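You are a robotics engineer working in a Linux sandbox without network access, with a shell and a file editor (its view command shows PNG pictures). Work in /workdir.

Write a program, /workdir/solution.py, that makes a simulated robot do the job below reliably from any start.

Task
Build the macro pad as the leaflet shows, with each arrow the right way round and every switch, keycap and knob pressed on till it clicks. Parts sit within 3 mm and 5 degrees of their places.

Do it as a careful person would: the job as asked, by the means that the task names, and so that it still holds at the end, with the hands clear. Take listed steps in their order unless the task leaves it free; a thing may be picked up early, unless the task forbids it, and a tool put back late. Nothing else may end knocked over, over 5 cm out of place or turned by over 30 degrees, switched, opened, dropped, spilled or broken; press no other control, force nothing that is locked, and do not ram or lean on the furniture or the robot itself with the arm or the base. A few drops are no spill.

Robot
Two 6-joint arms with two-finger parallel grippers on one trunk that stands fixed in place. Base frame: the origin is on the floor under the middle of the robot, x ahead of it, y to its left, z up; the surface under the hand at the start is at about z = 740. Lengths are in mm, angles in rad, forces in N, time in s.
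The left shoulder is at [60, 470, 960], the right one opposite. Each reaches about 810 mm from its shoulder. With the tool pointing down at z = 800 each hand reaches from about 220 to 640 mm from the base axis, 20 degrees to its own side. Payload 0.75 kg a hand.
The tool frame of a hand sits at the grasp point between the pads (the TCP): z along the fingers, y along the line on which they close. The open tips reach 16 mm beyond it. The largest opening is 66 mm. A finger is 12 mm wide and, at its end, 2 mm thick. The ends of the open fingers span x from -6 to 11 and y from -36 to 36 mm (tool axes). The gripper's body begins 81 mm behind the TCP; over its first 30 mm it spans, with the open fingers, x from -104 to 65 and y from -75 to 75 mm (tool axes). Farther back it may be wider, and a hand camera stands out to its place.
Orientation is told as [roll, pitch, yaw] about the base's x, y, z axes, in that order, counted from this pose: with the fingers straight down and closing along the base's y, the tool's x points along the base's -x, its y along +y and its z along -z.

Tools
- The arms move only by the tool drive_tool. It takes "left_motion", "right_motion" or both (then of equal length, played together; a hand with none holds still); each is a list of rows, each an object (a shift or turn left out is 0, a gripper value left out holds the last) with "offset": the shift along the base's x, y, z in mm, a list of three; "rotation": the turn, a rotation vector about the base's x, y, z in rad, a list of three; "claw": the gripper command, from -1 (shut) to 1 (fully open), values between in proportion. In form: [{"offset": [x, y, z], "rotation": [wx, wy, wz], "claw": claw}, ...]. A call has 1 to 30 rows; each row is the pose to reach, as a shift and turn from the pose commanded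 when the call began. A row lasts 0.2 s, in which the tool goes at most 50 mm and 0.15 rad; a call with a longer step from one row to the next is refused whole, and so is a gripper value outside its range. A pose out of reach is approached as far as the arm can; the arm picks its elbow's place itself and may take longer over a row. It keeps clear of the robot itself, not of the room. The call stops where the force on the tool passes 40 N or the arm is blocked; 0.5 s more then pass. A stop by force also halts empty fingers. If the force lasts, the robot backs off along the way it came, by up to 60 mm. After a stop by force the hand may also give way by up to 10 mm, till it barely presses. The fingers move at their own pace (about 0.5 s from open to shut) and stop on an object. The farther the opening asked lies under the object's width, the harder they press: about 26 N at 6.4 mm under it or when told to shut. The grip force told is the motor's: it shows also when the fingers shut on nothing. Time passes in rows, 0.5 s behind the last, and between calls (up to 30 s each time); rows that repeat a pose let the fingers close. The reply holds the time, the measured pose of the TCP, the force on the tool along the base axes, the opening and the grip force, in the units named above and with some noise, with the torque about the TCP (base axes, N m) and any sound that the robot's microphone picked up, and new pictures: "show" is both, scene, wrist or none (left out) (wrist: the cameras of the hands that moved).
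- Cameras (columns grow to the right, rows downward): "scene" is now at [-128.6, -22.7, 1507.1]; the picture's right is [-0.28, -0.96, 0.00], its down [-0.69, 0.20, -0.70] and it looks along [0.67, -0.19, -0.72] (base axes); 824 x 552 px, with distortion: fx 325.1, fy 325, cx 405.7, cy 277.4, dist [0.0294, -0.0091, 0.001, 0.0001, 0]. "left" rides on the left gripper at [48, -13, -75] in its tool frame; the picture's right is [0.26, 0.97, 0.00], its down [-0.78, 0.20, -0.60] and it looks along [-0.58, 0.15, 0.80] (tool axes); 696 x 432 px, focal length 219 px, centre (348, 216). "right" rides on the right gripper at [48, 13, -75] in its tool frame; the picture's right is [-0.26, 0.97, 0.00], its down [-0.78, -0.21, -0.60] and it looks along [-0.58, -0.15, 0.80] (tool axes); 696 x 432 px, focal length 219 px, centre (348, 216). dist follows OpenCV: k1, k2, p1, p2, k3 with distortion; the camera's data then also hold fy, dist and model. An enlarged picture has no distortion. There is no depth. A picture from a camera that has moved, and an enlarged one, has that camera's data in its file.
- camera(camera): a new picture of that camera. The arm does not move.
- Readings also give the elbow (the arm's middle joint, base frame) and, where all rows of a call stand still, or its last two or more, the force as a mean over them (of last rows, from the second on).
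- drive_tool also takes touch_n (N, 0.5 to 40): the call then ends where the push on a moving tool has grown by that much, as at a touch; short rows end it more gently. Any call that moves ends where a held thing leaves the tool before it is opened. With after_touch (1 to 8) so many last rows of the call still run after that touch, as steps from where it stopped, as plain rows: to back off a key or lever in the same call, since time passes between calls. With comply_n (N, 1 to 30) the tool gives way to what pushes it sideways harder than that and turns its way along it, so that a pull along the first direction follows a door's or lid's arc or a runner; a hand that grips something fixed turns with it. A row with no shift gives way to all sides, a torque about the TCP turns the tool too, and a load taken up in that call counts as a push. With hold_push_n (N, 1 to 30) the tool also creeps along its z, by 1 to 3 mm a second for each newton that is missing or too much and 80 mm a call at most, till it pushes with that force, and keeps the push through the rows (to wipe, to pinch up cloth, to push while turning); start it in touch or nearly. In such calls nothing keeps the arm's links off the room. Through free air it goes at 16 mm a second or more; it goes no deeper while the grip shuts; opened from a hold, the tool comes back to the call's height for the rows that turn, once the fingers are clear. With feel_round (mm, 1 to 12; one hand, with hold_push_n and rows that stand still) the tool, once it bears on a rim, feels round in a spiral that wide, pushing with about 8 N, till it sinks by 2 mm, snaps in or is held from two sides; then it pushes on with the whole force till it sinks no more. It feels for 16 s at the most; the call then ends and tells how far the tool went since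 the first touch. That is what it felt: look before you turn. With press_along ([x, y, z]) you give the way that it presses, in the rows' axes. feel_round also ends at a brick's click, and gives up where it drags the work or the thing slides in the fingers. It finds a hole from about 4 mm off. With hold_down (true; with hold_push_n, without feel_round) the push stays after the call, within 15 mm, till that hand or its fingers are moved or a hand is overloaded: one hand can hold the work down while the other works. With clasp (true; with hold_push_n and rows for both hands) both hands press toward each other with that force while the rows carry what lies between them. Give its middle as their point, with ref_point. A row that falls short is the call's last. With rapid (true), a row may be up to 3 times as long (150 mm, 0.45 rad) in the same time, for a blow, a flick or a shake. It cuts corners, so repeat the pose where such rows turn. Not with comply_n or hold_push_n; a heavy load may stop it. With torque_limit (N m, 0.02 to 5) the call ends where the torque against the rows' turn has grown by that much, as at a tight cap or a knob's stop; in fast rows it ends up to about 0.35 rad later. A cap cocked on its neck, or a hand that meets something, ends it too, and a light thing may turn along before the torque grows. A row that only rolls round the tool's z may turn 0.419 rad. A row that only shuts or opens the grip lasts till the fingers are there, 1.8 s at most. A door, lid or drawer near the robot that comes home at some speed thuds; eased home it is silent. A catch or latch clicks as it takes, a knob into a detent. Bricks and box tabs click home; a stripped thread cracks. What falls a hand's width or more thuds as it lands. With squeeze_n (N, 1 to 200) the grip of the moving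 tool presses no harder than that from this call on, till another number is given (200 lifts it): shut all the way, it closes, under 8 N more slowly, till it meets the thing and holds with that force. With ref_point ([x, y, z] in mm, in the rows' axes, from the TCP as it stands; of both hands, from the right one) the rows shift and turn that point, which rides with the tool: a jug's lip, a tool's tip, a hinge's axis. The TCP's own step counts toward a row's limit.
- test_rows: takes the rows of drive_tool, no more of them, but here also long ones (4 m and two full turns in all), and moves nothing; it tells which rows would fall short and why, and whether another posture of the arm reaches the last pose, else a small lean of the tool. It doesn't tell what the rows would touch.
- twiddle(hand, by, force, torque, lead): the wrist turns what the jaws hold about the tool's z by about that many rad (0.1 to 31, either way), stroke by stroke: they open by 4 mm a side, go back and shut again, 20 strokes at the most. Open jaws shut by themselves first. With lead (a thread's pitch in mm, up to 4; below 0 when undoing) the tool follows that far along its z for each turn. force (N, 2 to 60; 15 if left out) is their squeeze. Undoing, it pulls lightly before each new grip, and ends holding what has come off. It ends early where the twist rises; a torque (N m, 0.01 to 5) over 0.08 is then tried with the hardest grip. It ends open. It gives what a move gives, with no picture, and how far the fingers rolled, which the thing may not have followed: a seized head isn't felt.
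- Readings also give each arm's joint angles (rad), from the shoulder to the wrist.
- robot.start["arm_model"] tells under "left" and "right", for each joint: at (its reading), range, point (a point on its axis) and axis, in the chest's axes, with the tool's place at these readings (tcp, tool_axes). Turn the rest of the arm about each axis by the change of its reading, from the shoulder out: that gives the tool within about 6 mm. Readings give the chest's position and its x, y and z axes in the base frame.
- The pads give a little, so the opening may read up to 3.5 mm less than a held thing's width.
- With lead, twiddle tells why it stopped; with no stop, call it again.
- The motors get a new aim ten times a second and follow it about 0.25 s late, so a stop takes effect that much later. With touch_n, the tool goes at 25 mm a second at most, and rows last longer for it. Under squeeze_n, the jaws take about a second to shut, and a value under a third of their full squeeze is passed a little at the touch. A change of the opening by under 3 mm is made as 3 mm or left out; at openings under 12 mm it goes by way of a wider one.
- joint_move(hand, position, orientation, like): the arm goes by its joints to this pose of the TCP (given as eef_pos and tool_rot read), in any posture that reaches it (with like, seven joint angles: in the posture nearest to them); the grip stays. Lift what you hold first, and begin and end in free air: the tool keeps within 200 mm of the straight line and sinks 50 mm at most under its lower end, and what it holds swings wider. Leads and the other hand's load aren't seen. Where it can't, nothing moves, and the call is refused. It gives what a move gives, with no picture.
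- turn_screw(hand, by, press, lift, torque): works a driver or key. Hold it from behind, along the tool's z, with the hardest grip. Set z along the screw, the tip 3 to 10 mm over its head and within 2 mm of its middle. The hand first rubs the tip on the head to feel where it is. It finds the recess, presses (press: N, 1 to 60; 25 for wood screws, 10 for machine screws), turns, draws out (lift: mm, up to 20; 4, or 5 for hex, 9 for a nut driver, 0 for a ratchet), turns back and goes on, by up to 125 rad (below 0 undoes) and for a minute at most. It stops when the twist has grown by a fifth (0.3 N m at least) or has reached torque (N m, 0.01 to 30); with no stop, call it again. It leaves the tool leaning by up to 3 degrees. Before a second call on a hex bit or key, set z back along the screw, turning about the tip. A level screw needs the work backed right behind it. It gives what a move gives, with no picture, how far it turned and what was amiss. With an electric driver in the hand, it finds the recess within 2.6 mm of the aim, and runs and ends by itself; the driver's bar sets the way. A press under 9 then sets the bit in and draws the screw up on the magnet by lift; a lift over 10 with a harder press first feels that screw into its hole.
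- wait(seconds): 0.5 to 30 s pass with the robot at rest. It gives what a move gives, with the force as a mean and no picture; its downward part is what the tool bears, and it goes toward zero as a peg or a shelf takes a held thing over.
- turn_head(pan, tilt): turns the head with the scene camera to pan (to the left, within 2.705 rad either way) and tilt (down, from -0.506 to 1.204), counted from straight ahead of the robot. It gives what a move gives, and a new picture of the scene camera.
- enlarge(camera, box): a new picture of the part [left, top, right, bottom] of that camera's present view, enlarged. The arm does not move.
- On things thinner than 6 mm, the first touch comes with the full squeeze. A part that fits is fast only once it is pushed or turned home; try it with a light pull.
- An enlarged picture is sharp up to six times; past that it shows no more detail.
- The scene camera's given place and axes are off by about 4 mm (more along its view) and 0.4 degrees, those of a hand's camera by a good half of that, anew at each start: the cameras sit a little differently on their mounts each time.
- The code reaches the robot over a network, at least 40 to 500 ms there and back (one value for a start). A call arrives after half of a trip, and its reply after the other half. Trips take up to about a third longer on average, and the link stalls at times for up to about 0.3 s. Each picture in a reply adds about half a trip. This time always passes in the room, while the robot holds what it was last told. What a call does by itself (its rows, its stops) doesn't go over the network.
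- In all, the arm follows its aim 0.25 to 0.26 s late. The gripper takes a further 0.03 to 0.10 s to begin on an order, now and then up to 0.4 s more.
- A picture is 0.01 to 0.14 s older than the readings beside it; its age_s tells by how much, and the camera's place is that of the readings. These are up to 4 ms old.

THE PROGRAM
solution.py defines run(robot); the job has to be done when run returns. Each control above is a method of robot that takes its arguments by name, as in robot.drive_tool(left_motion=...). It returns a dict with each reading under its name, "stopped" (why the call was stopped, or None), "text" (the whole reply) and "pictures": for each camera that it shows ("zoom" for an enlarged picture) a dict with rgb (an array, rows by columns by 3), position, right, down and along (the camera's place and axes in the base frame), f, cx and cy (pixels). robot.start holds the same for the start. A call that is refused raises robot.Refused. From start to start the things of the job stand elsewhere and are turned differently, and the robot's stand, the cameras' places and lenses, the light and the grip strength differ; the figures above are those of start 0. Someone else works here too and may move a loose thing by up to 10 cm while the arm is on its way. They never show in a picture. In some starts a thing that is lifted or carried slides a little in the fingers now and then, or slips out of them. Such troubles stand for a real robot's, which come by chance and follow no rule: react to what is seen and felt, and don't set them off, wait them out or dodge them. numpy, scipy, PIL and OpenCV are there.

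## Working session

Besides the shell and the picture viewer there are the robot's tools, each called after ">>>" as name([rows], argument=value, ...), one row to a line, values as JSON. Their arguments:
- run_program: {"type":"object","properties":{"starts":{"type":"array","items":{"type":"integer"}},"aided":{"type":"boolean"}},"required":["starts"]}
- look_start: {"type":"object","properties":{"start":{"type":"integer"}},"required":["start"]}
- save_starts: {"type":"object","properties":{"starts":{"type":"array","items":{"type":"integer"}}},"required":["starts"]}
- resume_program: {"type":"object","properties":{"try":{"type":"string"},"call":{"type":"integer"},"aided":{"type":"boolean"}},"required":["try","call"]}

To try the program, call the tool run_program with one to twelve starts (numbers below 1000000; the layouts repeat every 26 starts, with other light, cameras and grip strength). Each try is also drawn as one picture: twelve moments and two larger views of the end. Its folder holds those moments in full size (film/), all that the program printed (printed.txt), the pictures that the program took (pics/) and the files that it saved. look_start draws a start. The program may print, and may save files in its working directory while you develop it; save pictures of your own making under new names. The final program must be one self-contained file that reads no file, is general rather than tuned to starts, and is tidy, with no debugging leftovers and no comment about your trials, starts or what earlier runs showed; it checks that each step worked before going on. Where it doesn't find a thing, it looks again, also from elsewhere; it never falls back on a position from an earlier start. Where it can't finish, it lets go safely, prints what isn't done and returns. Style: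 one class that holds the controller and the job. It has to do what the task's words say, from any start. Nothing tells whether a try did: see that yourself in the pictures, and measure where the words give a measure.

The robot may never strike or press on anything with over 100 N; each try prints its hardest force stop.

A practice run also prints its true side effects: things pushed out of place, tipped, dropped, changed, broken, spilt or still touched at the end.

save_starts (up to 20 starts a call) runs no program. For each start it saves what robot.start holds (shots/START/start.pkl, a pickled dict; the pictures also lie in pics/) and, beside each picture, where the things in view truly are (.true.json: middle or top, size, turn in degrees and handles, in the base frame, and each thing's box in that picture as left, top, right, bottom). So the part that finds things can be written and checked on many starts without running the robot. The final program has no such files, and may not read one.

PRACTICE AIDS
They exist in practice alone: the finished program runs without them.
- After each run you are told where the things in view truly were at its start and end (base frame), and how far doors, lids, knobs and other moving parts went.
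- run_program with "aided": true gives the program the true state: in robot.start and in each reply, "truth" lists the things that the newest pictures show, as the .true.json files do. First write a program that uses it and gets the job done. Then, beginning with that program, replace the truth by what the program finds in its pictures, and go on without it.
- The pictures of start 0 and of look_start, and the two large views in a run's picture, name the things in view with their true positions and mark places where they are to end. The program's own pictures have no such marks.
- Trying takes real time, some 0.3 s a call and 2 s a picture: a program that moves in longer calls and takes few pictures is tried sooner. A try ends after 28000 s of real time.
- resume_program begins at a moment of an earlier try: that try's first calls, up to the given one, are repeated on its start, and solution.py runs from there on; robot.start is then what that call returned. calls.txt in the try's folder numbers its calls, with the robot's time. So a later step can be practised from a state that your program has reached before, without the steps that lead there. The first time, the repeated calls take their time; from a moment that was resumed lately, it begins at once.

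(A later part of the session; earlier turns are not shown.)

```bash
cd /workdir && cat src/e_scene.py src/f_plan.py
```

```text
# ---------------------------------------------------------------- finding things on the bench

BENCH_CORNER, BENCH_CELLS, CELL = np.array([220.0, -480.0]), (340, 480), 2.0
RESTING_TILTS = {"switch": (0, 1.4, 1.57, 1.78, 2.55, np.pi), "cap": (0, 1.69, np.pi), "knob": (0, 1.55, np.pi)}


def bench_points(cells, height):
    cells = np.asarray(cells, float)
    return np.concatenate([BENCH_CORNER + CELL * cells, np.full(cells.shape[:-1] + (1,), height)], -1)


def bench_cells(points):
    cells = np.clip(np.rint((points[..., :2] - BENCH_CORNER) / CELL), 0, np.subtract(BENCH_CELLS, 1)).astype(int)
    return cells[..., 0], cells[..., 1]


def bench_pixels(view, height):
    return project(view, bench_points(np.moveaxis(np.indices(BENCH_CELLS), 0, -1), height)).astype(np.float32)


def disc(radius):
    return cv2.getStructuringElement(cv2.MORPH_ELLIPSE, (2 * round(radius / CELL) + 1,) * 2)


def grown(mask, radius):
    return cv2.dilate(mask.astype(np.uint8), disc(radius)) > 0


def share_within(mask, radius, beyond=0):
    """For each cell, the share of the mask in a disc or a ring round it."""
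    window = disc(radius).astype(np.float32)
    if beyond:
        window -= np.pad(disc(beyond), (len(window) - len(disc(beyond))) // 2)
    return cv2.filter2D(mask.astype(np.float32), -1, window / window.sum(), borderType=cv2.BORDER_CONSTANT)


def bench_map(view, height):
    """A view laid out from above on a level: its tints, its brightness against the wood's, and where it shows wood."""
    pixels = bench_pixels(view, height)
    logs = cv2.remap(cue_image(view, 0, 1.3), pixels, None, cv2.INTER_LINEAR)
    seen = inside(view, pixels, 2) & (logs[..., 1] > 2.7)
    tint = logs[..., ::2] - logs[..., 1:2]
    wooden = seen & (norm(tint - (0.15, -0.26)) < 0.15)
    offset, light = tint - np.median(tint[wooden], 0), logs[..., 1] - np.median(logs[wooden, 1])
    wooden = seen & (offset[..., 1] > -0.3) & (offset[..., 1] < 0.14) & (np.abs(offset[..., 0]) < 0.2) & (light > -0.9)
    redness = share_within(np.where(wooden, offset @ (1, 0.45), 0), 6) / np.maximum(share_within(wooden, 6), 0.3)
    return Record(tint=tint, light=light, seen=seen, wood=wooden, bare=wooden & (redness < 0.035), height=height)


def tinted(bench, name, radius):
    return bench.seen & (norm(bench.tint - TINTS[name]) < radius)


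def peaks_of(bench, merit, least, count, apart):
    peaks = []
    while len(peaks) < count and merit.max() > least:
        row, column = np.unravel_index(merit.argmax(), merit.shape)
        peaks.append((bench_points((row, column), bench.height), merit.max()))
        cv2.circle(merit, (int(column), int(row)), int(apart / CELL), 0, -1)
    return peaks


def small_merits(bench, thing, upright):
    """How much of a small part's colours shows round each cell; an upright switch shows its red stem."""
    grey = tinted(bench, "grey", 0.14) & (bench.light < 0.2) & ~bench.wood
    stems = cv2.dilate(share_within(bench.seen & (bench.tint[..., 0] > 0.42) & (bench.tint[..., 1] > -0.45), 4), disc(6))
    if thing.kind == "switch":
        return share_within(grey, 8) * np.minimum(8 * stems, 1) if upright else share_within(bench.seen & (bench.light < -0.7) & ~tinted(bench, "case", 0.2), 8)
    if thing.name == "silver":
        return share_within(grey, 8) * (stems < 0.03)
    return share_within(tinted(bench, thing.name, 0.3), 8)


def small_leads(bench, thing, known):
    """Places where an upright small part's colours show, with bare bench or known things round them."""
    apart = share_within(bench.wood | known, 26, 18) > 0.65
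    return peaks_of(bench, small_merits(bench, thing, True) * apart * ~known, 0.3, 12, 14)


def stray_leads(bench, thing, known, near):
    """Small patches of a part's colours, wherever they lie; those near a place come first."""
    merit = small_merits(bench, thing, False) * ~known
    merit = np.maximum(merit - 2 * share_within(merit > 0.3, 26, 18), 0)
    distance = norm(bench_points(np.moveaxis(np.indices(BENCH_CELLS), 0, -1), 0)[..., :2] - near[:2])
    return peaks_of(bench, merit * (merit > 0.2) / (1 + distance / 150), 0, 8, 24)


def large_leads(bench, thing):
    """Middles and directions at which a large part's outline holds its colour, and what lies round it does not."""
    if thing.kind == "plate":
        mask = tinted(bench, "grey", 0.12) & (bench.light > 0.1)
    else:
        mask = tinted(bench, thing.kind, 0.24)
    window, yaws, merits = CELL * (np.moveaxis(np.indices((101, 101)), 0, -1) - 50), np.arange(24) * np.pi / 24, []
    for yaw in yaws:
        depth = np.min(thing.boxes[0, 3:5] - np.abs(window @ flat(0, 0, 0, yaw)[:2, :2]), -1)
        within, around = (depth > 0) & ((depth < 8) | (thing.kind != "case")), np.abs(depth + 14) < 4
        weights = within / within.sum() - 2 * around / around.sum()
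        merits.append(cv2.filter2D(mask.astype(np.float32), -1, weights, borderType=cv2.BORDER_CONSTANT))
    best, merit = yaws[np.argmax(merits, 0)], np.max(merits, 0)
    peaks = peaks_of(bench, merit, max(0.6 * merit.max(), 0.15), 12, 36)
    return [(place, best[bench_cells(place)]) for place, _ in peaks]


def fit_on_level(view, shape, starts, reach, spread, keep):
    """The best fit near any of some poses, all of one height, that may be `reach` mm off."""
    scale, height = view.f / norm(starts[0][:3, 3] - view.frame[:3, 3]), starts[0][2, 3]
    results = [Record(frame=starts[0], score=0.0)]
    for start in search(view, shape, starts, reach * scale, int(1 + reach * scale / 15), keep):
        start[:3, 3] = on_level(view, project(view, start[:3, 3]), height)
        results.append(fit([view], shape, start, spread, (8, 5, 3) if reach * scale > 15 else (5, 3)))
    return max(results, key=lambda found: found.score)


def fit_small(view, thing, place, merit):
    """The best sighting of a small part at a lead of some merit."""
    starts = [flat(*place[:2], TABLE, yaw) for yaw in np.arange(0, 2 * np.pi / thing.symmetry - 0.01, np.pi / 8)]
    part = cropped(view, place + block(50, 50, -10, 10), 8)
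    found = fit_on_level(part, thing.shape, starts, 7, [5, 5, 0.1, 0.002, 0.002, 0.3], 6)
    found.score *= min(1.0, 0.3 + merit)
    return found


def evidence(found):
    return (found.score - 0.25) * found.count


def fit_stray(view, thing, place, reach):
    """The best sighting of a small part within `reach` mm of a place: as it can rest on the bench, or any way."""
    def turned(tilt, heading, spin=0.0):
        return flat(*place, heading) @ pose(turn=(0, tilt, 0)) @ flat(*-thing.boxes[0, :3], spin)

    results, reach = [Record(score=0.0, count=0, resting=False)], reach * view.f / norm(place - view.frame[:3, 3])
    for tilt in RESTING_TILTS[thing.kind]:
        height = TABLE + turned(tilt, 0)[2, 3] - apply(turned(tilt, 0), thing.shape.corners)[:, 2].min()
        starts = [turned(tilt, heading) for heading in np.arange(24) * np.pi / 12]
        for start in search(view, thing.shape, [raised(start, height - start[2, 3]) for start in starts], reach, 3, 4):
            start[:3, 3] = on_level(view, project(view, start[:3, 3]), height)
            results.append(fit([view], thing.shape, start, [4, 4, 0.4, 0.02, 0.02, 0.2], (10, 6, 3)))
            results[-1].resting = True
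    starts = [turned(tilt, heading, spin) for tilt in np.linspace(0, np.pi, 9)
              for spin in np.arange(1 if thing.kind == "knob" else 4) * np.pi / 8
              for heading in np.linspace(0, 2 * np.pi, max(round(16 * np.sin(tilt)), 4), endpoint=False)]
    for start in search(view, thing.shape, starts, reach, 3, 16):
        results.append(fit([view], thing.shape, start, [4, 4, 4, 0.2, 0.2, 0.2], (12, 8, 5, 3)))
        results[-1].resting = False
    return max(results, key=lambda found: evidence(found) * (1.5 if found.resting else 1))


def fit_large(view, thing, place, yaw):
    """The best sighting at a lead of the case, which stands on the bench, or of a part that may lie on something."""
    if thing.kind == "case":
        spread = [9, 9, 0.1, 0.002, 0.002, 0.1]
        starts = [flat(*place[:2], TABLE, yaw + skew) for skew in np.linspace(-0.2, 0.2, 9)]
    else:
        spread = [9, 9, 5, 0.2, 0.2, 0.1]
        starts = [flat(*place, yaw + skew) @ pose(turn=(roll, pitch, 0))
                  for skew in np.linspace(-0.16, 0.16, 5) for roll in (-0.3, 0, 0.3) for pitch in (-0.18, 0, 0.18)]
    part = cropped(view, place + block(190, 190, -15, 25), 8)
    return max((fit_on_level(part, thing.shape, [start @ flat(0, 0, 0, turn) for start in starts], 16, spread, 4)
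                for turn in (0, np.pi)), key=lambda found: found.score)


def distinct(sightings):
    """The sightings that are not of the same thing, the best first."""
    kept = []
    for found in sorted(sightings, key=lambda found: -found.score):
        if all(norm(gap(found.frame, other.frame)[:3]) > 12 for other in kept):
            kept.append(found)
    return kept


def covered(view, height, bodies):
    """The cells of a level that these bodies (sets of points) hide in a view, with a margin."""
    mask = np.zeros(view.rgb.shape[:2], np.uint8)
    for points in bodies:
        cv2.fillConvexPoly(mask, cv2.convexHull(project(view, points).astype(np.int32)), 1)
    return cv2.remap(mask, bench_pixels(view, height), None, cv2.INTER_NEAREST) > 0


def clutter_of(bench, known, eye):
    """A guess at the height of all that is neither bare bench nor a part, from how much of the bench it hides."""
    other = (~bench.bare & ~grown(known, 4)).astype(np.uint8)
    wooden = cv2.morphologyEx(other & bench.wood, cv2.MORPH_OPEN, disc(4))
    other = cv2.morphologyEx(cv2.morphologyEx(other & ~bench.wood, cv2.MORPH_OPEN, np.ones((2, 2))), cv2.MORPH_CLOSE, disc(4))
    other, cells = other > 0, np.moveaxis(np.indices(BENCH_CELLS), 0, -1)
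    solid, utmost = other & bench.seen, np.zeros(BENCH_CELLS)
    for height in range(5, 200, 5):
        ray = bench_points(cells, TABLE + height) - eye
        solid &= (other & bench.seen)[bench_cells(eye + ray * (eye[2] - TABLE) / (eye[2] - TABLE - height))]
        utmost += 5 * solid
    runs = np.cumsum((~other).ravel("F") | (np.arange(other.size) % len(other) == 0)).reshape(other.shape, order="F")
    peaks = np.zeros(runs.max() + 1)
    np.maximum.at(peaks, runs, utmost)
    heights = np.maximum(np.minimum(0.5 * peaks[runs], utmost), 12) * other
    return np.maximum(heights, 18 * grown(wooden, 10)).astype(np.float32)


# ---------------------------------------------------------------- grasps, reach and room

TILTS = 0.15 * np.arange(-6, 5)
DETOUR, OUT_OF_REACH = 4.0, 1000.0
HAND_BODY = np.array([(side * (35 - 0.2 * abs(y)), y, -81) for side in (1, -1) for y in range(-75, 76, 25)]
                     + [(x, y, z) for x, z in ((45, -71), (65, -78), (-58, -81), (-81, -81), (-104, -81)) for y in (-28, 0, 28)])


def grasp_pose(x, y, z, yaw, tilt, lean=0.0):
    """The tool's pose with the spot between its fingertips at a place; it tilts about the line on which they close."""
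    return flat(x, y, z, yaw) @ pose(turn=(0, tilt, 0)) @ pose(turn=(lean, 0, 0)) @ DOWNWARD @ flat(-3, 0, 2.5 - FINGERTIP)


def grasps_at(places, low):
    """Poses of the tool on a part for each place (x, y, yaw) and each tilt, the fingertips' lowest corner at `low`."""
    return np.array([[grasp_pose(x, y, low + 4.6 * abs(np.sin(tilt)) + 2.5 * np.cos(tilt), yaw, tilt) for tilt in TILTS]
                     for x, y, yaw in places])


def all_round(count, x=0.0, y=0.0):
    return [(x, y, yaw) for yaw in np.arange(count) * 2 * np.pi / count]


def kind(boxes, width, grasps, scores, symmetry=1, drop=0.0, lean=0.0):
    """Boxes are given as middle, half size and rounding; `scores` are what a sighting needs from afar and from
    close by. A part that snaps on is tipped by `lean` to find its seat, and then sinks by `drop`."""
    return dict(boxes=np.array(boxes, float), width=width, grasps=grasps, far_score=scores[0], near_score=scores[1],
                symmetry=symmetry, drop=drop, lean=lean)


CASE_WALLS = [place for side in (1, -1) for turn in (0, np.pi)
              for place in ((side * 65.8, 0, turn + np.pi / 2), (-23, side * 31.8, turn))]
SHAFTS = all_round(12, *KNOB_SPOTS["gold"]) + all_round(12, *KNOB_SPOTS["silver"])
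KINDS = {
    "case": kind([(0, 0, 10.3, 69.3, 35.3, 10.3, 0), (0, -37, 6, 30, 3, 6, 0)], 7.0, grasps_at(CASE_WALLS, 14.4), (0.36, 0.44)),
    "board": kind([(0, 0, 1, 62, 28, 1, 0), (40, 0, 9.3, 6, 19.5, 9.3, 0)], 6.0, grasps_at(SHAFTS, 9.0), (0.42, 0.52)),
    "plate": kind([(0, 0, 2.5, 62, 28, 2.5, 0)], 56.0, grasps_at(all_round(2), 0.6), (0.45, 0.55)),
    "switch": kind([(0, 0, 5.8, 7.3, 7.3, 5.8, 0)], 13.5, grasps_at(all_round(4), 7.0), (0.45, 0.42), 4, 5.0, 0.14),
    "cap": kind([(0, 0, 5.6, 8.5, 8.5, 5.6, 2.4)], 18.0, grasps_at(all_round(4), 2.6), (0.5, 0.48), 4, 2.9, 0.14),
    "knob": kind([(0, 0, 7.8, 9.5, 9.5, 7.8, 9.5)], 19.0, grasps_at(all_round(16), 4.5), (0.44, 0.36), 16, 10.0, 0.3),
}
SLANTS = np.array(list(itertools.product(np.arange(48) * np.pi / 24, TILTS, (0, -0.15, 0.15, -0.3, 0.3))))
SLANTED_TOOLS = np.array([grasp_pose(0, 0, 0, *slant) for slant in SLANTS])
TILTED_TOOLS = np.array([grasp_pose(0, 0, 0, 0, tilt) for tilt in TILTS])
RIGHTING = 15.0


def strain(arm, tools, lean=0.0, caution=1.0):
    """How awkward poses are for an arm: stretched out, with the wrist straight, or rolled near its stop."""
    upper, lower, hand = arm.links
    along, closing, tip = tools[..., :3, 2], tools[..., :3, 1], tools[..., :3, 3] - arm.shoulder
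    cost = 0.0
    for angle in {0.0, lean}:
        outward = tip * [1, 1, 0] / norm(tip[..., :2])[..., None]
        ahead = np.sum(along * outward, -1, keepdims=True)
        pointing = along + (np.cos(angle) - 1) * (ahead * outward + along * UP) \
            + np.sin(angle) * (ahead * UP - along[..., 2:] * outward)
        wrist = tip - hand * pointing
        span = norm(wrist)
        fall = np.arcsin(wrist[..., 2] / span) - np.arccos(np.minimum((lower ** 2 + span ** 2 - upper ** 2) / (2 * lower * span), 1))
        forearm = wrist * [1, 1, 0] * (np.cos(fall) / norm(wrist[..., :2]))[..., None] + np.sin(fall)[..., None] * UP
        hinge = np.cross(forearm, pointing)
        pitch = np.arctan2(norm(hinge), np.sum(forearm * pointing, -1))
        roll, twist = (np.arccos(np.clip(np.sum(hinge * axis, -1) / np.maximum(norm(hinge), 1e-6), -1, 1))
                       for axis in (closing, np.cross(UP, outward)))
        spare = upper + lower - span
        awkward = np.maximum((80 - spare) / 30, 0) ** 2 + np.maximum((0.65 - pitch) / 0.18, 0) ** 2 + (roll / 3) ** 2
        possible = (spare > 8 + 8 * caution) & (span > 230) & (pitch > 0.2 + 0.12 * caution) \
            & (roll < 2.95 - 0.12 * caution) & (twist < 2.0)
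        cost = np.maximum(cost, np.where(possible, awkward, OUT_OF_REACH))
    return cost


def hand_points(opening):
    """Points on the fingers and, last, on the gripper's body, in the tool frame."""
    fingers = [(x, side * (opening / 2 + depth), FINGERTIP - up) for side in (1, -1) for up in (0, 5, 10, 16, 24, 34, 46, 66)
               for x in np.linspace(-1.4 - 0.35 * up, 8.5 + 0.28 * up, 3) for depth in (0.1 * up, 1.4 + 0.4 * up)]
    return np.r_[fingers, HAND_BODY]


def distance_to(points, boxes):
    """From points to the nearest of some boxes."""
    rounding = boxes[:, 6]
    beyond = np.abs(points[..., None, :] - boxes[:, :3]) - boxes[:, 3:6] + rounding[:, None] * [1, 1, 0]
    sideways = norm(np.maximum(beyond[..., :2], 0)) - rounding
    return np.hypot(np.maximum(sideways, 0), np.maximum(beyond[..., 2], 0)).min(-1)


def crowding(tools, opening, things, clutter):
    """How near the hand comes to things, to other clutter and, with its body, to the bench."""
    points = apply_each(tools, hand_points(opening))
    clear = np.minimum(points[..., -len(HAND_BODY):, 2].min(-1) - TABLE - 14, 9)
    for thing in things:
        clear = np.minimum(clear, distance_to(apply(inverse(thing.frame), points), thing.boxes).min(-1))
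    cost = 3 * np.maximum((6 - clear) / 4, 0) ** 2 + 30 * (clear < 0.4)
    for radius, weight in ((0, 8), (6, 2), (14, 0.7)):
        heights = cv2.dilate(clutter, disc(radius))[bench_cells(points)]
        intrusion = np.where(heights > 0, TABLE + heights + 2 + radius / 2 - points[..., 2], 0).max(-1)
        cost = cost + weight * np.clip(intrusion / 10, 0, 4)
    return cost


def middle_of(thing, frame):
    return apply(frame, thing.boxes[0, :3])


def footprint(boxes):
    """Points all over the ground plan of some boxes."""
    return np.array([(x + a, y + b, 0) for x, y, _, long, wide, _, _ in boxes
                     for a in np.linspace(-long, long, int(long / 5) + 2) for b in np.linspace(-wide, wide, int(wide / 5) + 2)])


def room_map(things, clutter, front):
    """For each cell of the bench, the distance to the nearest thing, clutter or the bench's front."""
    taken = (clutter > 0).astype(np.uint8)
    taken[:int((front - BENCH_CORNER[0]) / CELL)] = 1
    for thing in things:
        rows, columns = bench_cells(apply(thing.frame, footprint(thing.boxes)))
        cv2.fillConvexPoly(taken, cv2.convexHull(np.c_[columns, rows].astype(np.int32)), 1)
    return CELL * cv2.distanceTransform(1 - taken, cv2.DIST_L2, 5)


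def level_frames(places, yaws):
    frames = np.tile(np.eye(4), (len(places), 1, 1))
    frames[:, :3, :3] = Rotation.from_rotvec(np.outer(yaws, UP)).as_matrix()
    frames[:, :3, 3] = places
    return frames
```

```bash
cd /workdir && sed -n 1,270p src/m_core.py
```

```text
# ---------------------------------------------------------------- the controller and the job

STIFFNESS = np.array([45.0, 260.0, 230.0, 13.0, 120.0, 10.0]) * 1000
SAG = np.array([0.0, 0.018, 0.014, 0.025, 0.0, 0.0])
FRICTION = np.array([0.0015, 0.007, 0.007, 0.0015, 0.004, 0.0025])
LOAD_FRICTION = np.array([0.0, 0.007, 0.001, 0.0, 0.0, 0.0])
ARM_DOUBT = np.array([0.012, 0.02, 0.02, 0.04, 0.04, 0.07, 0.01, 0.01, 1.2])
HEAD_DOUBT = np.array([4, 4, 4, 0.007, 0.007, 0.007])
SIGHT_DOUBT = np.diag(np.array([0.35, 0.35, 0.35, 0.004, 0.004, 0.002]) ** 2)
HOLD_DOUBT, SLIDE_DOUBT = np.array([1.0, 0.4, 0.5, 0.015, 0.03, 0.015]), np.array([3.0, 0.5, 3.0, 0.04, 0.2, 0.1])
SLIDING_FORCE = 2.0


class Mishap(Exception):
    """A step did not work out; the robot takes a fresh look and plans anew."""


class MacroPadBuilder:
    def __init__(self, robot):
        self.robot, self.chance, self.snapped = robot, np.random.default_rng(0), False
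        self.errors, self.doubt, self.things = np.zeros(0), np.zeros((0, 0)), []
        self.clutter, self.front, self.station = np.zeros(BENCH_CELLS, np.float32), None, None
        self.overview, self.failed_grasps, self.last_places, self.upset = None, [], {}, set()
        start = robot.start
        chest = pose(start["chest position"], turn_of(np.array(start["chest axes"]).T))
        self.head = Record(name="scene", slot=self.new_slot(HEAD_DOUBT))
        self.hands = [Record(name=name, arm=arm_of(start["arm_model"][name], chest), slot=self.new_slot(ARM_DOUBT),
                             lag=np.zeros(6), slip=np.zeros(6), load=None, parked=False) for name in ("left", "right")]
        self.read(start)
        for hand in self.hands:
            hand.lens = view_of(start["pictures"][hand.name])
            hand.told_mount = hand.mount = inverse(hand.reading) @ hand.lens.frame
        self.pad = self.new_thing("case", "case", case_shape(), None)
        self.board = self.new_thing("board", "board", board_shape(), flat(0, 0, CASE_FLOOR))
        self.plate = self.new_thing("plate", "plate", plate_shape(), flat(0, 0, BOARD_TOP))
        switches = [self.new_thing("switch", "switch", switch_shape(), flat(*spot, BOARD_TOP)) for spot in KEY_SPOTS]
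        caps = [self.new_thing(colour, "cap", cap_shape(colour), flat(*spot, CAP_SEAT))
                for colour, spot in zip(CAP_MARKS, KEY_SPOTS)]
        knobs = [self.new_thing(colour, "knob", knob_shape(), flat(*spot, KNOB_SEAT)) for colour, spot in KNOB_SPOTS.items()]
        for cap in caps:
            cap.symmetry = 4 if CAP_MARKS[cap.name] in ("dot", "square") else 1
        self.steps = [[self.board], [self.plate], switches, caps[1::3], caps[::3] + caps[2::3], knobs]

    # ------------------------------------------------------------ what the robot believes

    def new_slot(self, deviations):
        slot = slice(len(self.errors), len(self.errors) + len(deviations))
        self.errors, self.doubt = np.pad(self.errors, (0, len(deviations))), np.pad(self.doubt, (0, len(deviations)))
        self.doubt[slot, slot] = np.diag(np.square(deviations))
        return slot

    def new_thing(self, name, sort, shape, seat):
        thing = Record(name=name, kind=sort, shape=shape, seat=seat, seated=False, frame=None, checked=False,
                       misses=[], slot=self.new_slot(np.ones(6)), **KINDS[sort])
        self.things.append(thing)
        return thing

    def believe(self, thing, frame, deviations):
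        thing.frame, thing.checked = frame, False
        self.doubt[thing.slot, :] = self.doubt[:, thing.slot] = 0
        self.loosen(thing, deviations)

    def loosen(self, thing, deviations):
        self.doubt[thing.slot, thing.slot] += np.diag(np.square(deviations))

    def read(self, reply):
        for hand in self.hands:
            turn = Rotation.from_euler("xyz", reply[hand.name + "_tool_rot"]).as_rotvec()
            hand.reading = pose(reply[hand.name + "_eef_pos"], turn) @ DOWNWARD
            hand.angles = solve(hand.arm, hand.reading)
            hand.opening = reply[hand.name + "_opening"]
            hand.force = np.array(reply[hand.name + "_contact_force"])
            hand.joints = list(reply[hand.name + "_joint angles"])
        return self.listen(reply)

    def listen(self, reply):
        self.snapped |= any("heard" in line and "snap" in line for line in reply["text"].splitlines())
        return reply

    def joint_effect(self, hand, angles):
        """How the arm's errors (six offsets, two sags under its weight, the hand's length) bend its joints."""
        effect = np.eye(6, 9)
        effect[[1, 2], [6, 7]] = chain(hand.arm, angles)[1][2, 1:3] / 500
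        return effect

    def true_tool(self, hand, angles):
        """Where the tool truly is at these joint readings, and how that depends on the arm's errors."""
        effect, errors = self.joint_effect(hand, angles), self.errors[hand.slot]
        tool, slopes = chain(hand.arm, angles + effect @ errors)
        slopes = slopes @ effect
        slopes[:3, 8] = tool[:3, 2]
        return tool @ flat(0, 0, errors[8]), slopes

    def tool(self, hand):
        return self.true_tool(hand, hand.angles)[0]

    def angles_for(self, hand, tool):
        errors = self.errors[hand.slot]
        angles = solve(hand.arm, tool @ flat(0, 0, -errors[8]))
        return angles - self.joint_effect(hand, angles) @ errors

    def place_view(self, view):
        """Gives a view its camera's true pose and that pose's dependence on the errors."""
        if view.eye is self.head:
            view.frame, view.slopes = moved(view.told, self.errors[self.head.slot]), np.eye(6)
        else:
            view.tool, slopes = self.true_tool(view.eye, solve(view.eye.arm, view.told @ inverse(view.eye.told_mount)))
            view.frame = view.tool @ view.eye.mount
            view.slopes = lever(view.frame[:3, 3] - view.tool[:3, 3]) @ slopes

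    def sight_slopes(self, view, thing):
        slopes = np.zeros((6, len(self.errors)))
        slopes[:, thing.slot] = np.eye(6)
        slopes[:, view.eye.slot] = -lever(thing.frame[:3, 3] - view.frame[:3, 3]) @ view.slopes
        return slopes

    def sight_doubt(self, view, thing):
        slopes, depth = self.sight_slopes(view, thing), 0.004 * np.r_[thing.frame[:3, 3] - view.frame[:3, 3], 0, 0, 0]
        return slopes @ self.doubt @ slopes.T + SIGHT_DOUBT + np.outer(depth, depth)

    def learn(self, view, thing, found):
        """Iterated Kalman update of the cameras' errors and of all poses with one sighting."""
        seen, total = inverse(view.frame) @ found.frame, np.zeros(len(self.errors))
        for _ in range(3):
            slopes = self.sight_slopes(view, thing)
            mix = np.eye(6) + found.firmness @ self.sight_doubt(view, thing)
            gain = self.doubt @ slopes.T @ np.linalg.inv(mix)
            step = gain @ (found.firmness @ (gap(thing.frame, view.frame @ seen) + slopes @ total) + found.pull) - total
            total += step
            self.errors += step
            for other in self.things:
                if other.frame is not None:
                    other.frame = moved(other.frame, step[other.slot])
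            self.place_view(view)
        self.doubt -= gain @ found.firmness @ slopes @ self.doubt
        self.doubt = (self.doubt + self.doubt.T) / 2
        thing.frame = view.frame @ seen

    # ------------------------------------------------------------ looking

    def view_from(self, hand):
        """What a hand's camera would see now, without the picture."""
        view = Record(eye=hand, told=hand.reading @ hand.told_mount, f=hand.lens.f, middle=hand.lens.middle)
        self.place_view(view)
        return view

    def look(self, hand, points, margin):
        """An enlarged picture of a hand's camera that takes in these points with a margin (mm)."""
        camera = self.view_from(hand)
        size = np.array(hand.lens.rgb.shape[1::-1])
        pixels = np.clip(project(camera, points), 0, size)
        border = margin * camera.f / norm(np.mean(points, 0) - camera.frame[:3, 3])
        half = size / 2 * np.clip(np.max((np.ptp(pixels, axis=0) + 2 * border) / size), 1 / 6, 0.99)
        middle = np.clip((pixels.min(0) + pixels.max(0)) / 2, half, size - half)
        box = np.rint(np.r_[middle - half, middle + half]).astype(int).tolist()
        view = view_of(self.listen(self.robot.enlarge(camera=hand.name, box=box))["pictures"]["zoom"])
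        view.eye, view.told = hand, view.frame
        self.place_view(view)
        view.screens = placed(finger_solids(hand.opening, 0.8), view.tool)
        return view

    def find_fingers(self, hand):
        """Measures where the hand's camera sits, from the open fingertips in its picture."""
        shape = fingertips_shape(hand.opening)
        view = self.look(hand, apply(self.tool(hand), shape.corners), 5)
        view.frame, view.screens = hand.mount, []
        starts = search(view, shape, [flat(0, 0, z) for z in (-4, 0, 4)], 45, coarse=2)
        found = max((fit([view], shape, start, [4, 4, 4, 0.005, 0.005, 0.005]) for start in starts),
                    key=lambda result: result.score)
        if found.score > 0.55:
            hand.mount = inverse(found.frame) @ hand.mount
        return found.score > 0.55

    def match_in(self, view, shape, frame, doubt):
        """The best fit of a shape near a pose that is known within a covariance."""
        deviations = np.sqrt(np.diag(doubt))
        scale = view.f / norm(frame[:3, 3] - view.frame[:3, 3])
        reach = min(3 * norm(deviations[:3]) * scale, 240)
        radius = norm(shape.corners).max()
        step = max(7 / (radius * scale), 0.04)
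        turns = step * np.arange(-int(min(2.5 * deviations[5], 0.8) / step), int(min(2.5 * deviations[5], 0.8) / step) + 1)
        starts = [frame]
        if reach > 12 or len(turns) > 1:
            starts += search(view, shape, [moved(frame, np.r_[0, 0, 0, 0, 0, turn]) for turn in turns], reach,
                             coarse=3 if scale * radius > 45 else 2)
        results = [fit([view], shape, start, 2 * doubt, (18, 9, 5, 3), frame) for start in starts]
        return max(results, key=lambda result: result.score)

    def screened(self, view, thing, place):
        """The view, with the other things near a place as screens."""
        others = [other for other in self.lying(thing) if norm(other.frame[:3, 3] - place) < 130]
        screens = [solid for other in others for solid in placed(other.shape.solids, other.frame)]
        return Record(**{**vars(view), "screens": view.screens + screens})

    @staticmethod
    def misses_at(thing, frame):
        """How often a close look has failed to confirm a thing at about this place."""
        return sum(norm(place - frame[:2, 3]) < 12 for place in thing.misses)

    def confirms(self, found, thing, frame):
        return found.score >= thing.near_score - 0.05 * min(self.misses_at(thing, frame), 2)

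    def locate(self, view, thing):
        """Looks for a thing where it is believed to be, and learns from what the view shows of it."""
        screened = self.screened(view, thing, thing.frame[:3, 3])
        found = self.match_in(screened, thing.shape, thing.frame, self.sight_doubt(view, thing))
        if thing.kind == "cap" and thing.symmetry == 1:
            thing.frame = thing.frame @ self.arrow_turn(screened, thing, found.frame)
            found = self.match_in(screened, thing.shape, thing.frame, self.sight_doubt(view, thing))
        if not self.confirms(found, thing, thing.frame):
            return False
        self.learn(view, thing, found)
        thing.misses = [place for place in thing.misses if norm(place - thing.frame[:2, 3]) >= 12]
        return True

    @staticmethod
    def arrow_turn(view, cap, frame):
        """The quarter turn that lays the model's arrow on the arrow that is seen."""
        return max((flat(0, 0, 0, quarter * np.pi / 2) for quarter in range(4)),
                   key=lambda turn: fit([view], cap.shape, frame @ turn, [0.3, 0.3, 0.3, 0.01, 0.01, 0.02], (4,)).score)

    def sight(self, hand, thing):
        """Looks closely at a thing that may have shifted a little."""
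        self.loosen(thing, [2.2, 2.2, 0, 0, 0, 0.02 if not thing.lean else 0.06])
        margin = 2.5 * np.sqrt(np.trace(self.sight_doubt(self.view_from(hand), thing)[:3, :3]))
        view = self.look(hand, apply(thing.frame, thing.shape.corners), margin)
        if hand.load is not None:
            view.screens += placed(hand.load.shape.solids, view.tool @ hand.hold)
        if not self.locate(view, thing):
            thing.misses.append(thing.frame[:2, 3])
            raise Mishap(f"the {thing.name} is not where it was")

    def see_load(self, hand):
        """Measures how a part sits in the fingers: as it was taken, unless it has slid. Tells if it could."""
        thing = hand.load
        view = self.look(hand, apply(self.tool(hand) @ hand.hold, thing.shape.corners), 8)
        start = view.tool @ hand.first_hold
        spread = lever(start[:3, 3] - apply(view.tool, (3, 0, 13))) @ np.kron(np.eye(2), view.tool[:3, :3])
        firm, slid = (self.match_in(view, thing.shape, start, spread @ np.diag(doubt ** 2) @ spread.T)
                      for doubt in (HOLD_DOUBT, SLIDE_DOUBT))
        found = slid if slid.score > firm.score + 0.06 else firm
        if found.score < 0.75 * thing.near_score:
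            return False
        hand.hold = inverse(view.tool) @ found.frame
        if found is slid:
            hand.first_hold = hand.hold
        return True

    def look_down(self, place, distance, margin):
        """An enlarged picture of a place, by the hand that can best look down on it from a distance."""
        options = []
        for hand in self.hands:
            tools = SLANTED_TOOLS[SLANTS[:, 2] == 0]
            cameras = tools @ hand.mount
            tools = shifted(tools, place - apply_each(cameras, [distance * UP])[:, 0])
            cost = strain(hand.arm, tools) + crowding(tools, 66, self.lying(), self.clutter) + 6 * cameras[:, 2, 2]
            options.append(Record(cost=cost.min(), hand=hand, tool=tools[cost.argmin()]))
        best = min(options, key=lambda option: option.cost)
        if best.cost > OUT_OF_REACH / 2:
            return None
        self.fly(best.hand, best.tool, 66)
        return self.look(best.hand, np.array([place]), margin)

    def inspect(self, thing, place):
        """Looks closely at a place for a small part that may lie there in any way; tells if it is there."""
        thing.frame = None
        view = self.look_down(place, 165, 30)
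        found = view and fit_stray(self.screened(view, thing, place), thing, place, 20)
```

```bash
cd /workdir && sed -n 271,500p src/m_core.py
```

```text
        if not found or not self.confirms(found, thing, pose(place)) or found.frame[2, 3] > TABLE + 60:
            thing.misses.append(place[:2])
            return False
        sight, depth = unit(found.frame[:3, 3] - view.frame[:3, 3]), TABLE - apply(found.frame, thing.shape.corners)[:, 2].min()
        frame = moved(found.frame, sight * depth / sight[2] * (depth > -7))
        if depth > -7 and tilt_of(frame) < 0.25:
            self.believe(thing, flat(*frame[:2, 3], TABLE, yaw_of(frame)), [2, 2, 0.2, 0.002, 0.002, 0.1])
        else:
            self.believe(thing, frame, [2, 2, 1.5, 0.08, 0.08, 0.08])
        thing.checked = True
        return True

    def follow_leads(self, view, thing, near):
        """Inspects the patches of a small part's colour that a view shows, on the bench or on the pad."""
        bench = bench_map(view, TABLE + 8)
        others = [(other, self.pad.frame @ other.seat if other.seated else other.frame) for other in self.things
                  if other.lean and (other.frame is not None or other.seated and self.pad.frame is not None)]
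        known = covered(view, bench.height, [apply(frame, other.shape.corners) for other, frame in others])
        leads = []
        for place, merit in stray_leads(bench, thing, known, near):
            above = on_level(view, project(view, place), TABLE + CASE_RIM + 6)
            if self.pad.frame is not None and distance_to(apply(inverse(self.pad.frame), above), self.pad.boxes) < 9:
                place = above
            leads.append((merit / (1 + 3 * self.misses_at(thing, pose(place))), place))
        return any(self.inspect(thing, place) for _, place in sorted(leads, key=lambda lead: -lead[0])[:3])

    def search_for(self, thing, everywhere):
        """Looks for a missing thing in the head's last view, and then all over the bench with the hands' cameras."""
        near = self.last_places.get(thing.name, np.array([450.0, 0.0, TABLE]))
        if thing.lean and self.follow_leads(self.overview, thing, near) or not everywhere:
            return
        for post in sorted(itertools.product((380, 620), (-330, -120, 120, 330), [TABLE]), key=lambda post: norm(post - near)):
            view = self.look_down(np.array(post), 300, 115)
            if view:
                self.find_things(view)
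                if thing.frame is not None or thing.lean and self.follow_leads(view, thing, near):
                    return

    def scene_view(self):
        """The whole bench from the head, put together from six enlarged pictures."""
        whole = view_of(self.read(self.robot.turn_head(pan=0.0, tilt=0.85))["pictures"]["scene"])
        size = np.array(whole.rgb.shape[1::-1]) / 6
        middle = project(whole, (500, 0, TABLE))
        corners = [middle + (size - 4) * (column, row) for column in (-1.5, -0.5, 0.5) for row in (-1, 0)]
        boxes = [np.rint(np.r_[corner - 2, corner - 2 + size]).astype(int).tolist() for corner in corners]
        view = stitched([view_of(self.robot.enlarge(camera="scene", box=box)["pictures"]["zoom"]) for box in boxes])
        view.eye, view.told = self.head, view.frame
        self.place_view(view)
        return view

    def adopt(self, view, things, sightings):
        """Takes the best sightings as the places of things that look alike."""
        def merit(found):
            return found.score - 0.1 * sum(self.misses_at(thing, found.frame) for thing in things)

        sightings = sorted((found for found in sightings if merit(found) >= things[0].far_score), key=merit, reverse=True)
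        seen_from = inverse(view.frame)
        for thing, found in zip(things, sightings):
            perched = thing.kind in ("board", "plate")
            found.frame = view.frame @ seen_from @ found.frame
            if perched:
                self.believe(thing, found.frame, [30, 30, 8, 0.3, 0.3, 0.3])
            else:
                self.believe(thing, flat(*found.frame[:2, 3], TABLE, yaw_of(found.frame)), [30, 30, 0.2, 0.002, 0.002, 0.1])
            self.learn(view, thing, found)
            self.loosen(thing, np.multiply(perched, [0, 0, 3, 0.04, 0.04, 0]))

    def find_things(self, view):
        """Searches a view for all things whose place is not known: the large ones from the top down, then the rest."""
        for thing in self.missing()[::-1]:
            if not thing.lean:
                bench = bench_map(view, TABLE + 10)
                self.adopt(view, [thing], distinct(fit_large(self.screened(view, thing, place), thing, place, yaw)
                                                   for place, yaw in large_leads(bench, thing)))
        bench = bench_map(view, TABLE + 10)
        for name in dict.fromkeys(thing.name for thing in self.missing() if thing.lean):
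            alike = [thing for thing in self.missing() if thing.name == name]
            known = covered(view, bench.height, [apply(thing.frame, thing.shape.corners) for thing in self.lying()])
            self.adopt(view, alike, distinct(fit_small(self.screened(view, alike[0], place), alike[0], place, merit)
                                             for place, merit in small_leads(bench, alike[0], known)))

    def survey(self):
        """Clears the view, forgets where things were and finds them anew."""
        for hand in self.hands:
            self.park(hand)
        view = self.overview = self.scene_view()
        for thing in self.things:
            thing.frame = None
        self.find_things(view)
        bodies = [apply(thing.frame, thing.shape.corners) for thing in self.lying()]
        self.clutter = clutter_of(bench_map(view, TABLE), covered(view, TABLE, bodies), view.frame[:3, 3])
        if self.front is None and bodies:
            self.front = np.concatenate(bodies)[:, 0].min() - 6

    # ------------------------------------------------------------ moving

    def command(self, hand):
        """The pose to ask for so that the joints come to their planned angles in spite of weight and friction."""
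        levers = -chain(hand.arm, hand.plan)[1][2] / 500
        friction = hand.slip * (FRICTION + LOAD_FRICTION * np.abs(levers))
        return chain(hand.arm, hand.plan - SAG * levers + friction + hand.lag)[0]

    def reset_aim(self, hand):
        """Sets the commanded pose outright, since rows only tell changes to it."""
        hand.plan = hand.angles
        hand.aim = self.command(hand)
        turn = Rotation.from_matrix((hand.aim @ DOWNWARD)[:3, :3]).as_euler("xyz")
        try:
            self.read(self.robot.joint_move(hand=hand.name, position=hand.aim[:3, 3].tolist(), orientation=turn.tolist(),
                                            like=hand.joints))
        except self.robot.Refused:
            hand.aim = hand.reading

    def drive(self, hand, stops, opening=None, pace=38.0, **options):
        """Leads a hand through postures (joint angles), in rows of at most `pace` mm."""
        aims = []
        for stop in stops:
            last = hand.plan
            speeds = np.array([chain(hand.arm, last + share * (stop - last))[1] @ (stop - last) for share in (0, 0.5, 1)])
            count = int(max(norm(speeds[:, :3]).max() / pace, norm(speeds[:, 3:]).max() / 0.115)) + 1
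            for hand.plan in np.linspace(last, stop, count + 1)[1:]:
                hand.slip = np.clip(hand.slip + (stop - last) / count / 0.001, -1, 1)
                aims.append(self.command(hand))
        while aims:
            origin, rows = hand.aim, []
            while aims and len(rows) < 30 and (not rows or norm(rows[-1]["rotation"]) < 1.6):
                step = gap(hand.aim, aims[0])
                excess = max(norm(step[:3]) / 49, norm(step[3:]) / 0.145)
                hand.aim = aims.pop(0) if excess <= 1 else moved(hand.aim, step / np.ceil(excess))
                step = gap(origin, hand.aim)
                rows.append({"offset": step[:3].tolist(), "rotation": step[3:].tolist()})
            if opening is not None:
                rows[0]["claw"] = opening / 33 - 1
            reply = self.read(self.robot.drive_tool(**{hand.name + "_motion": rows}, **options))
            if hand.load is not None:
                self.last_places[hand.load.name] = self.tool(hand)[:3, 3]
            if reply["stopped"]:
                hand.plan, hand.aim, hand.lag = hand.angles, hand.reading, np.zeros(6)
                raise Mishap(reply["stopped"])
            if hand.load is not None and not self.holds(hand):
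                hand.plan = solve(hand.arm, hand.aim) if aims else hand.plan
                raise Mishap(f"the {hand.load.name} has slipped out")

    @staticmethod
    def holds(hand):
        return hand.opening > 0.5 * hand.load.width

    def travel(self, hand, *tools, opening=None):
        stops = [self.angles_for(hand, tool) for tool in tools]
        self.drive(hand, stops + stops[-1:] * 2, opening)

    def grip(self, hand, opening, **options):
        self.drive(hand, [hand.plan] * 3, opening, **options)

    def bearing(self, hand, tool, force):
        """The posture to aim for so that the tool, held back at this pose, exerts a force."""
        angles = self.angles_for(hand, tool)
        return angles + np.asarray(force, float) @ chain(hand.arm, angles)[1][:3] / STIFFNESS

    def way_down(self, hand, goal, height):
        """Postures that come down on a pose so that every joint slides the same way each time."""
        target = self.angles_for(hand, goal)
        above = self.angles_for(hand, raised(goal, height)) - target
        slack = np.where(above < -0.001, -1, 1) * np.maximum([0.002, 0, 0.007, 0.003, 0, 0.003] - np.abs(above), 0)
        return [target + share * (above + slack) for share in (1, 1, 0.55, 0.2, 0, 0, 0)]

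    def learn_lag(self, hand, share):
        hand.lag = np.clip(hand.lag + share * np.clip(hand.plan - hand.angles, -0.012, 0.012), -0.012, 0.012)

    def settle(self, hand, goal, within, tries, height=12.0):
        """Comes down on a pose again and again, learning how the joints trail, until the tool is near enough:
        across the fingers' line, along it and in height."""
        axes = np.array([np.cross(goal[:3, 1], UP), goal[:3, 1], UP])
        for _ in range(tries):
            self.drive(hand, self.way_down(hand, goal, height))
            error = gap(goal, self.tool(hand))
            if norm((axes @ error[:3] / within)[:2]) < 1 and abs(error[2]) < within[2] and norm(error[3:]) < 0.015:
                return
            self.learn_lag(hand, 0.6)
        if norm(error[:2]) > 4.5 or abs(error[2]) > 9:
            raise Mishap("the hand does not get to its place")

    def headroom(self, hand, tool):
        """How far a pose has to be raised so that the hand and its load pass over everything on the bench."""
        points = hand_points(hand.opening)
        if hand.load is not None:
            points = np.r_[points, apply(hand.hold, hand.load.shape.corners)]
        points = apply(tool, points)
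        tops = np.clip(cv2.dilate(self.clutter, disc(16))[bench_cells(points)] + 22, 50, 115)
        return max((TABLE + tops - points[:, 2]).max(), 0)

    def way_across(self, hand, goal):
        """Postures that lead from over the hand's place to over a goal."""
        here = self.true_tool(hand, hand.plan)[0]
        step = gap(here, goal)
        if norm(step[:2]) < 12 and norm(step[3:]) < 0.15:
            return []
        start, end = (self.angles_for(hand, raised(tool, self.headroom(hand, tool))) for tool in (here, goal))
        count = 2 + int(max(norm(step[:3]) / 60, np.abs(end - start).max() / 0.45))
        tools = [self.true_tool(hand, angles)[0] for angles in np.linspace(start, end, count)]
        lifts = maximum_filter1d([self.headroom(hand, tool) for tool in tools], 3)
        return [self.angles_for(hand, raised(tool, lift)) for tool, lift in zip(tools, lifts)]

    def park(self, hand):
        """Takes a hand to its own side, out of the head's view and the other hand's way."""
        if not hand.parked:
            goal = flat(270, 0.92 * hand.arm.shoulder[1], 1020) @ DOWNWARD
            self.drive(hand, self.way_across(hand, goal) + [self.angles_for(hand, goal)])
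            hand.parked = True

    def fly(self, hand, goal, opening=None):
        """Takes a hand over everything on the bench to a pose in free air."""
        self.park(self.hands[hand is self.hands[0]])
        hand.parked, hand.lag = False, 0.6 * hand.lag
        self.drive(hand, self.way_across(hand, goal) + self.way_down(hand, goal, 10), opening)
        error = gap(goal, self.tool(hand))
        if norm(error[:3]) > 18 or norm(error[3:]) > 0.12:
            raise Mishap("the arm has fallen short")
        self.learn_lag(hand, 0.4)
```

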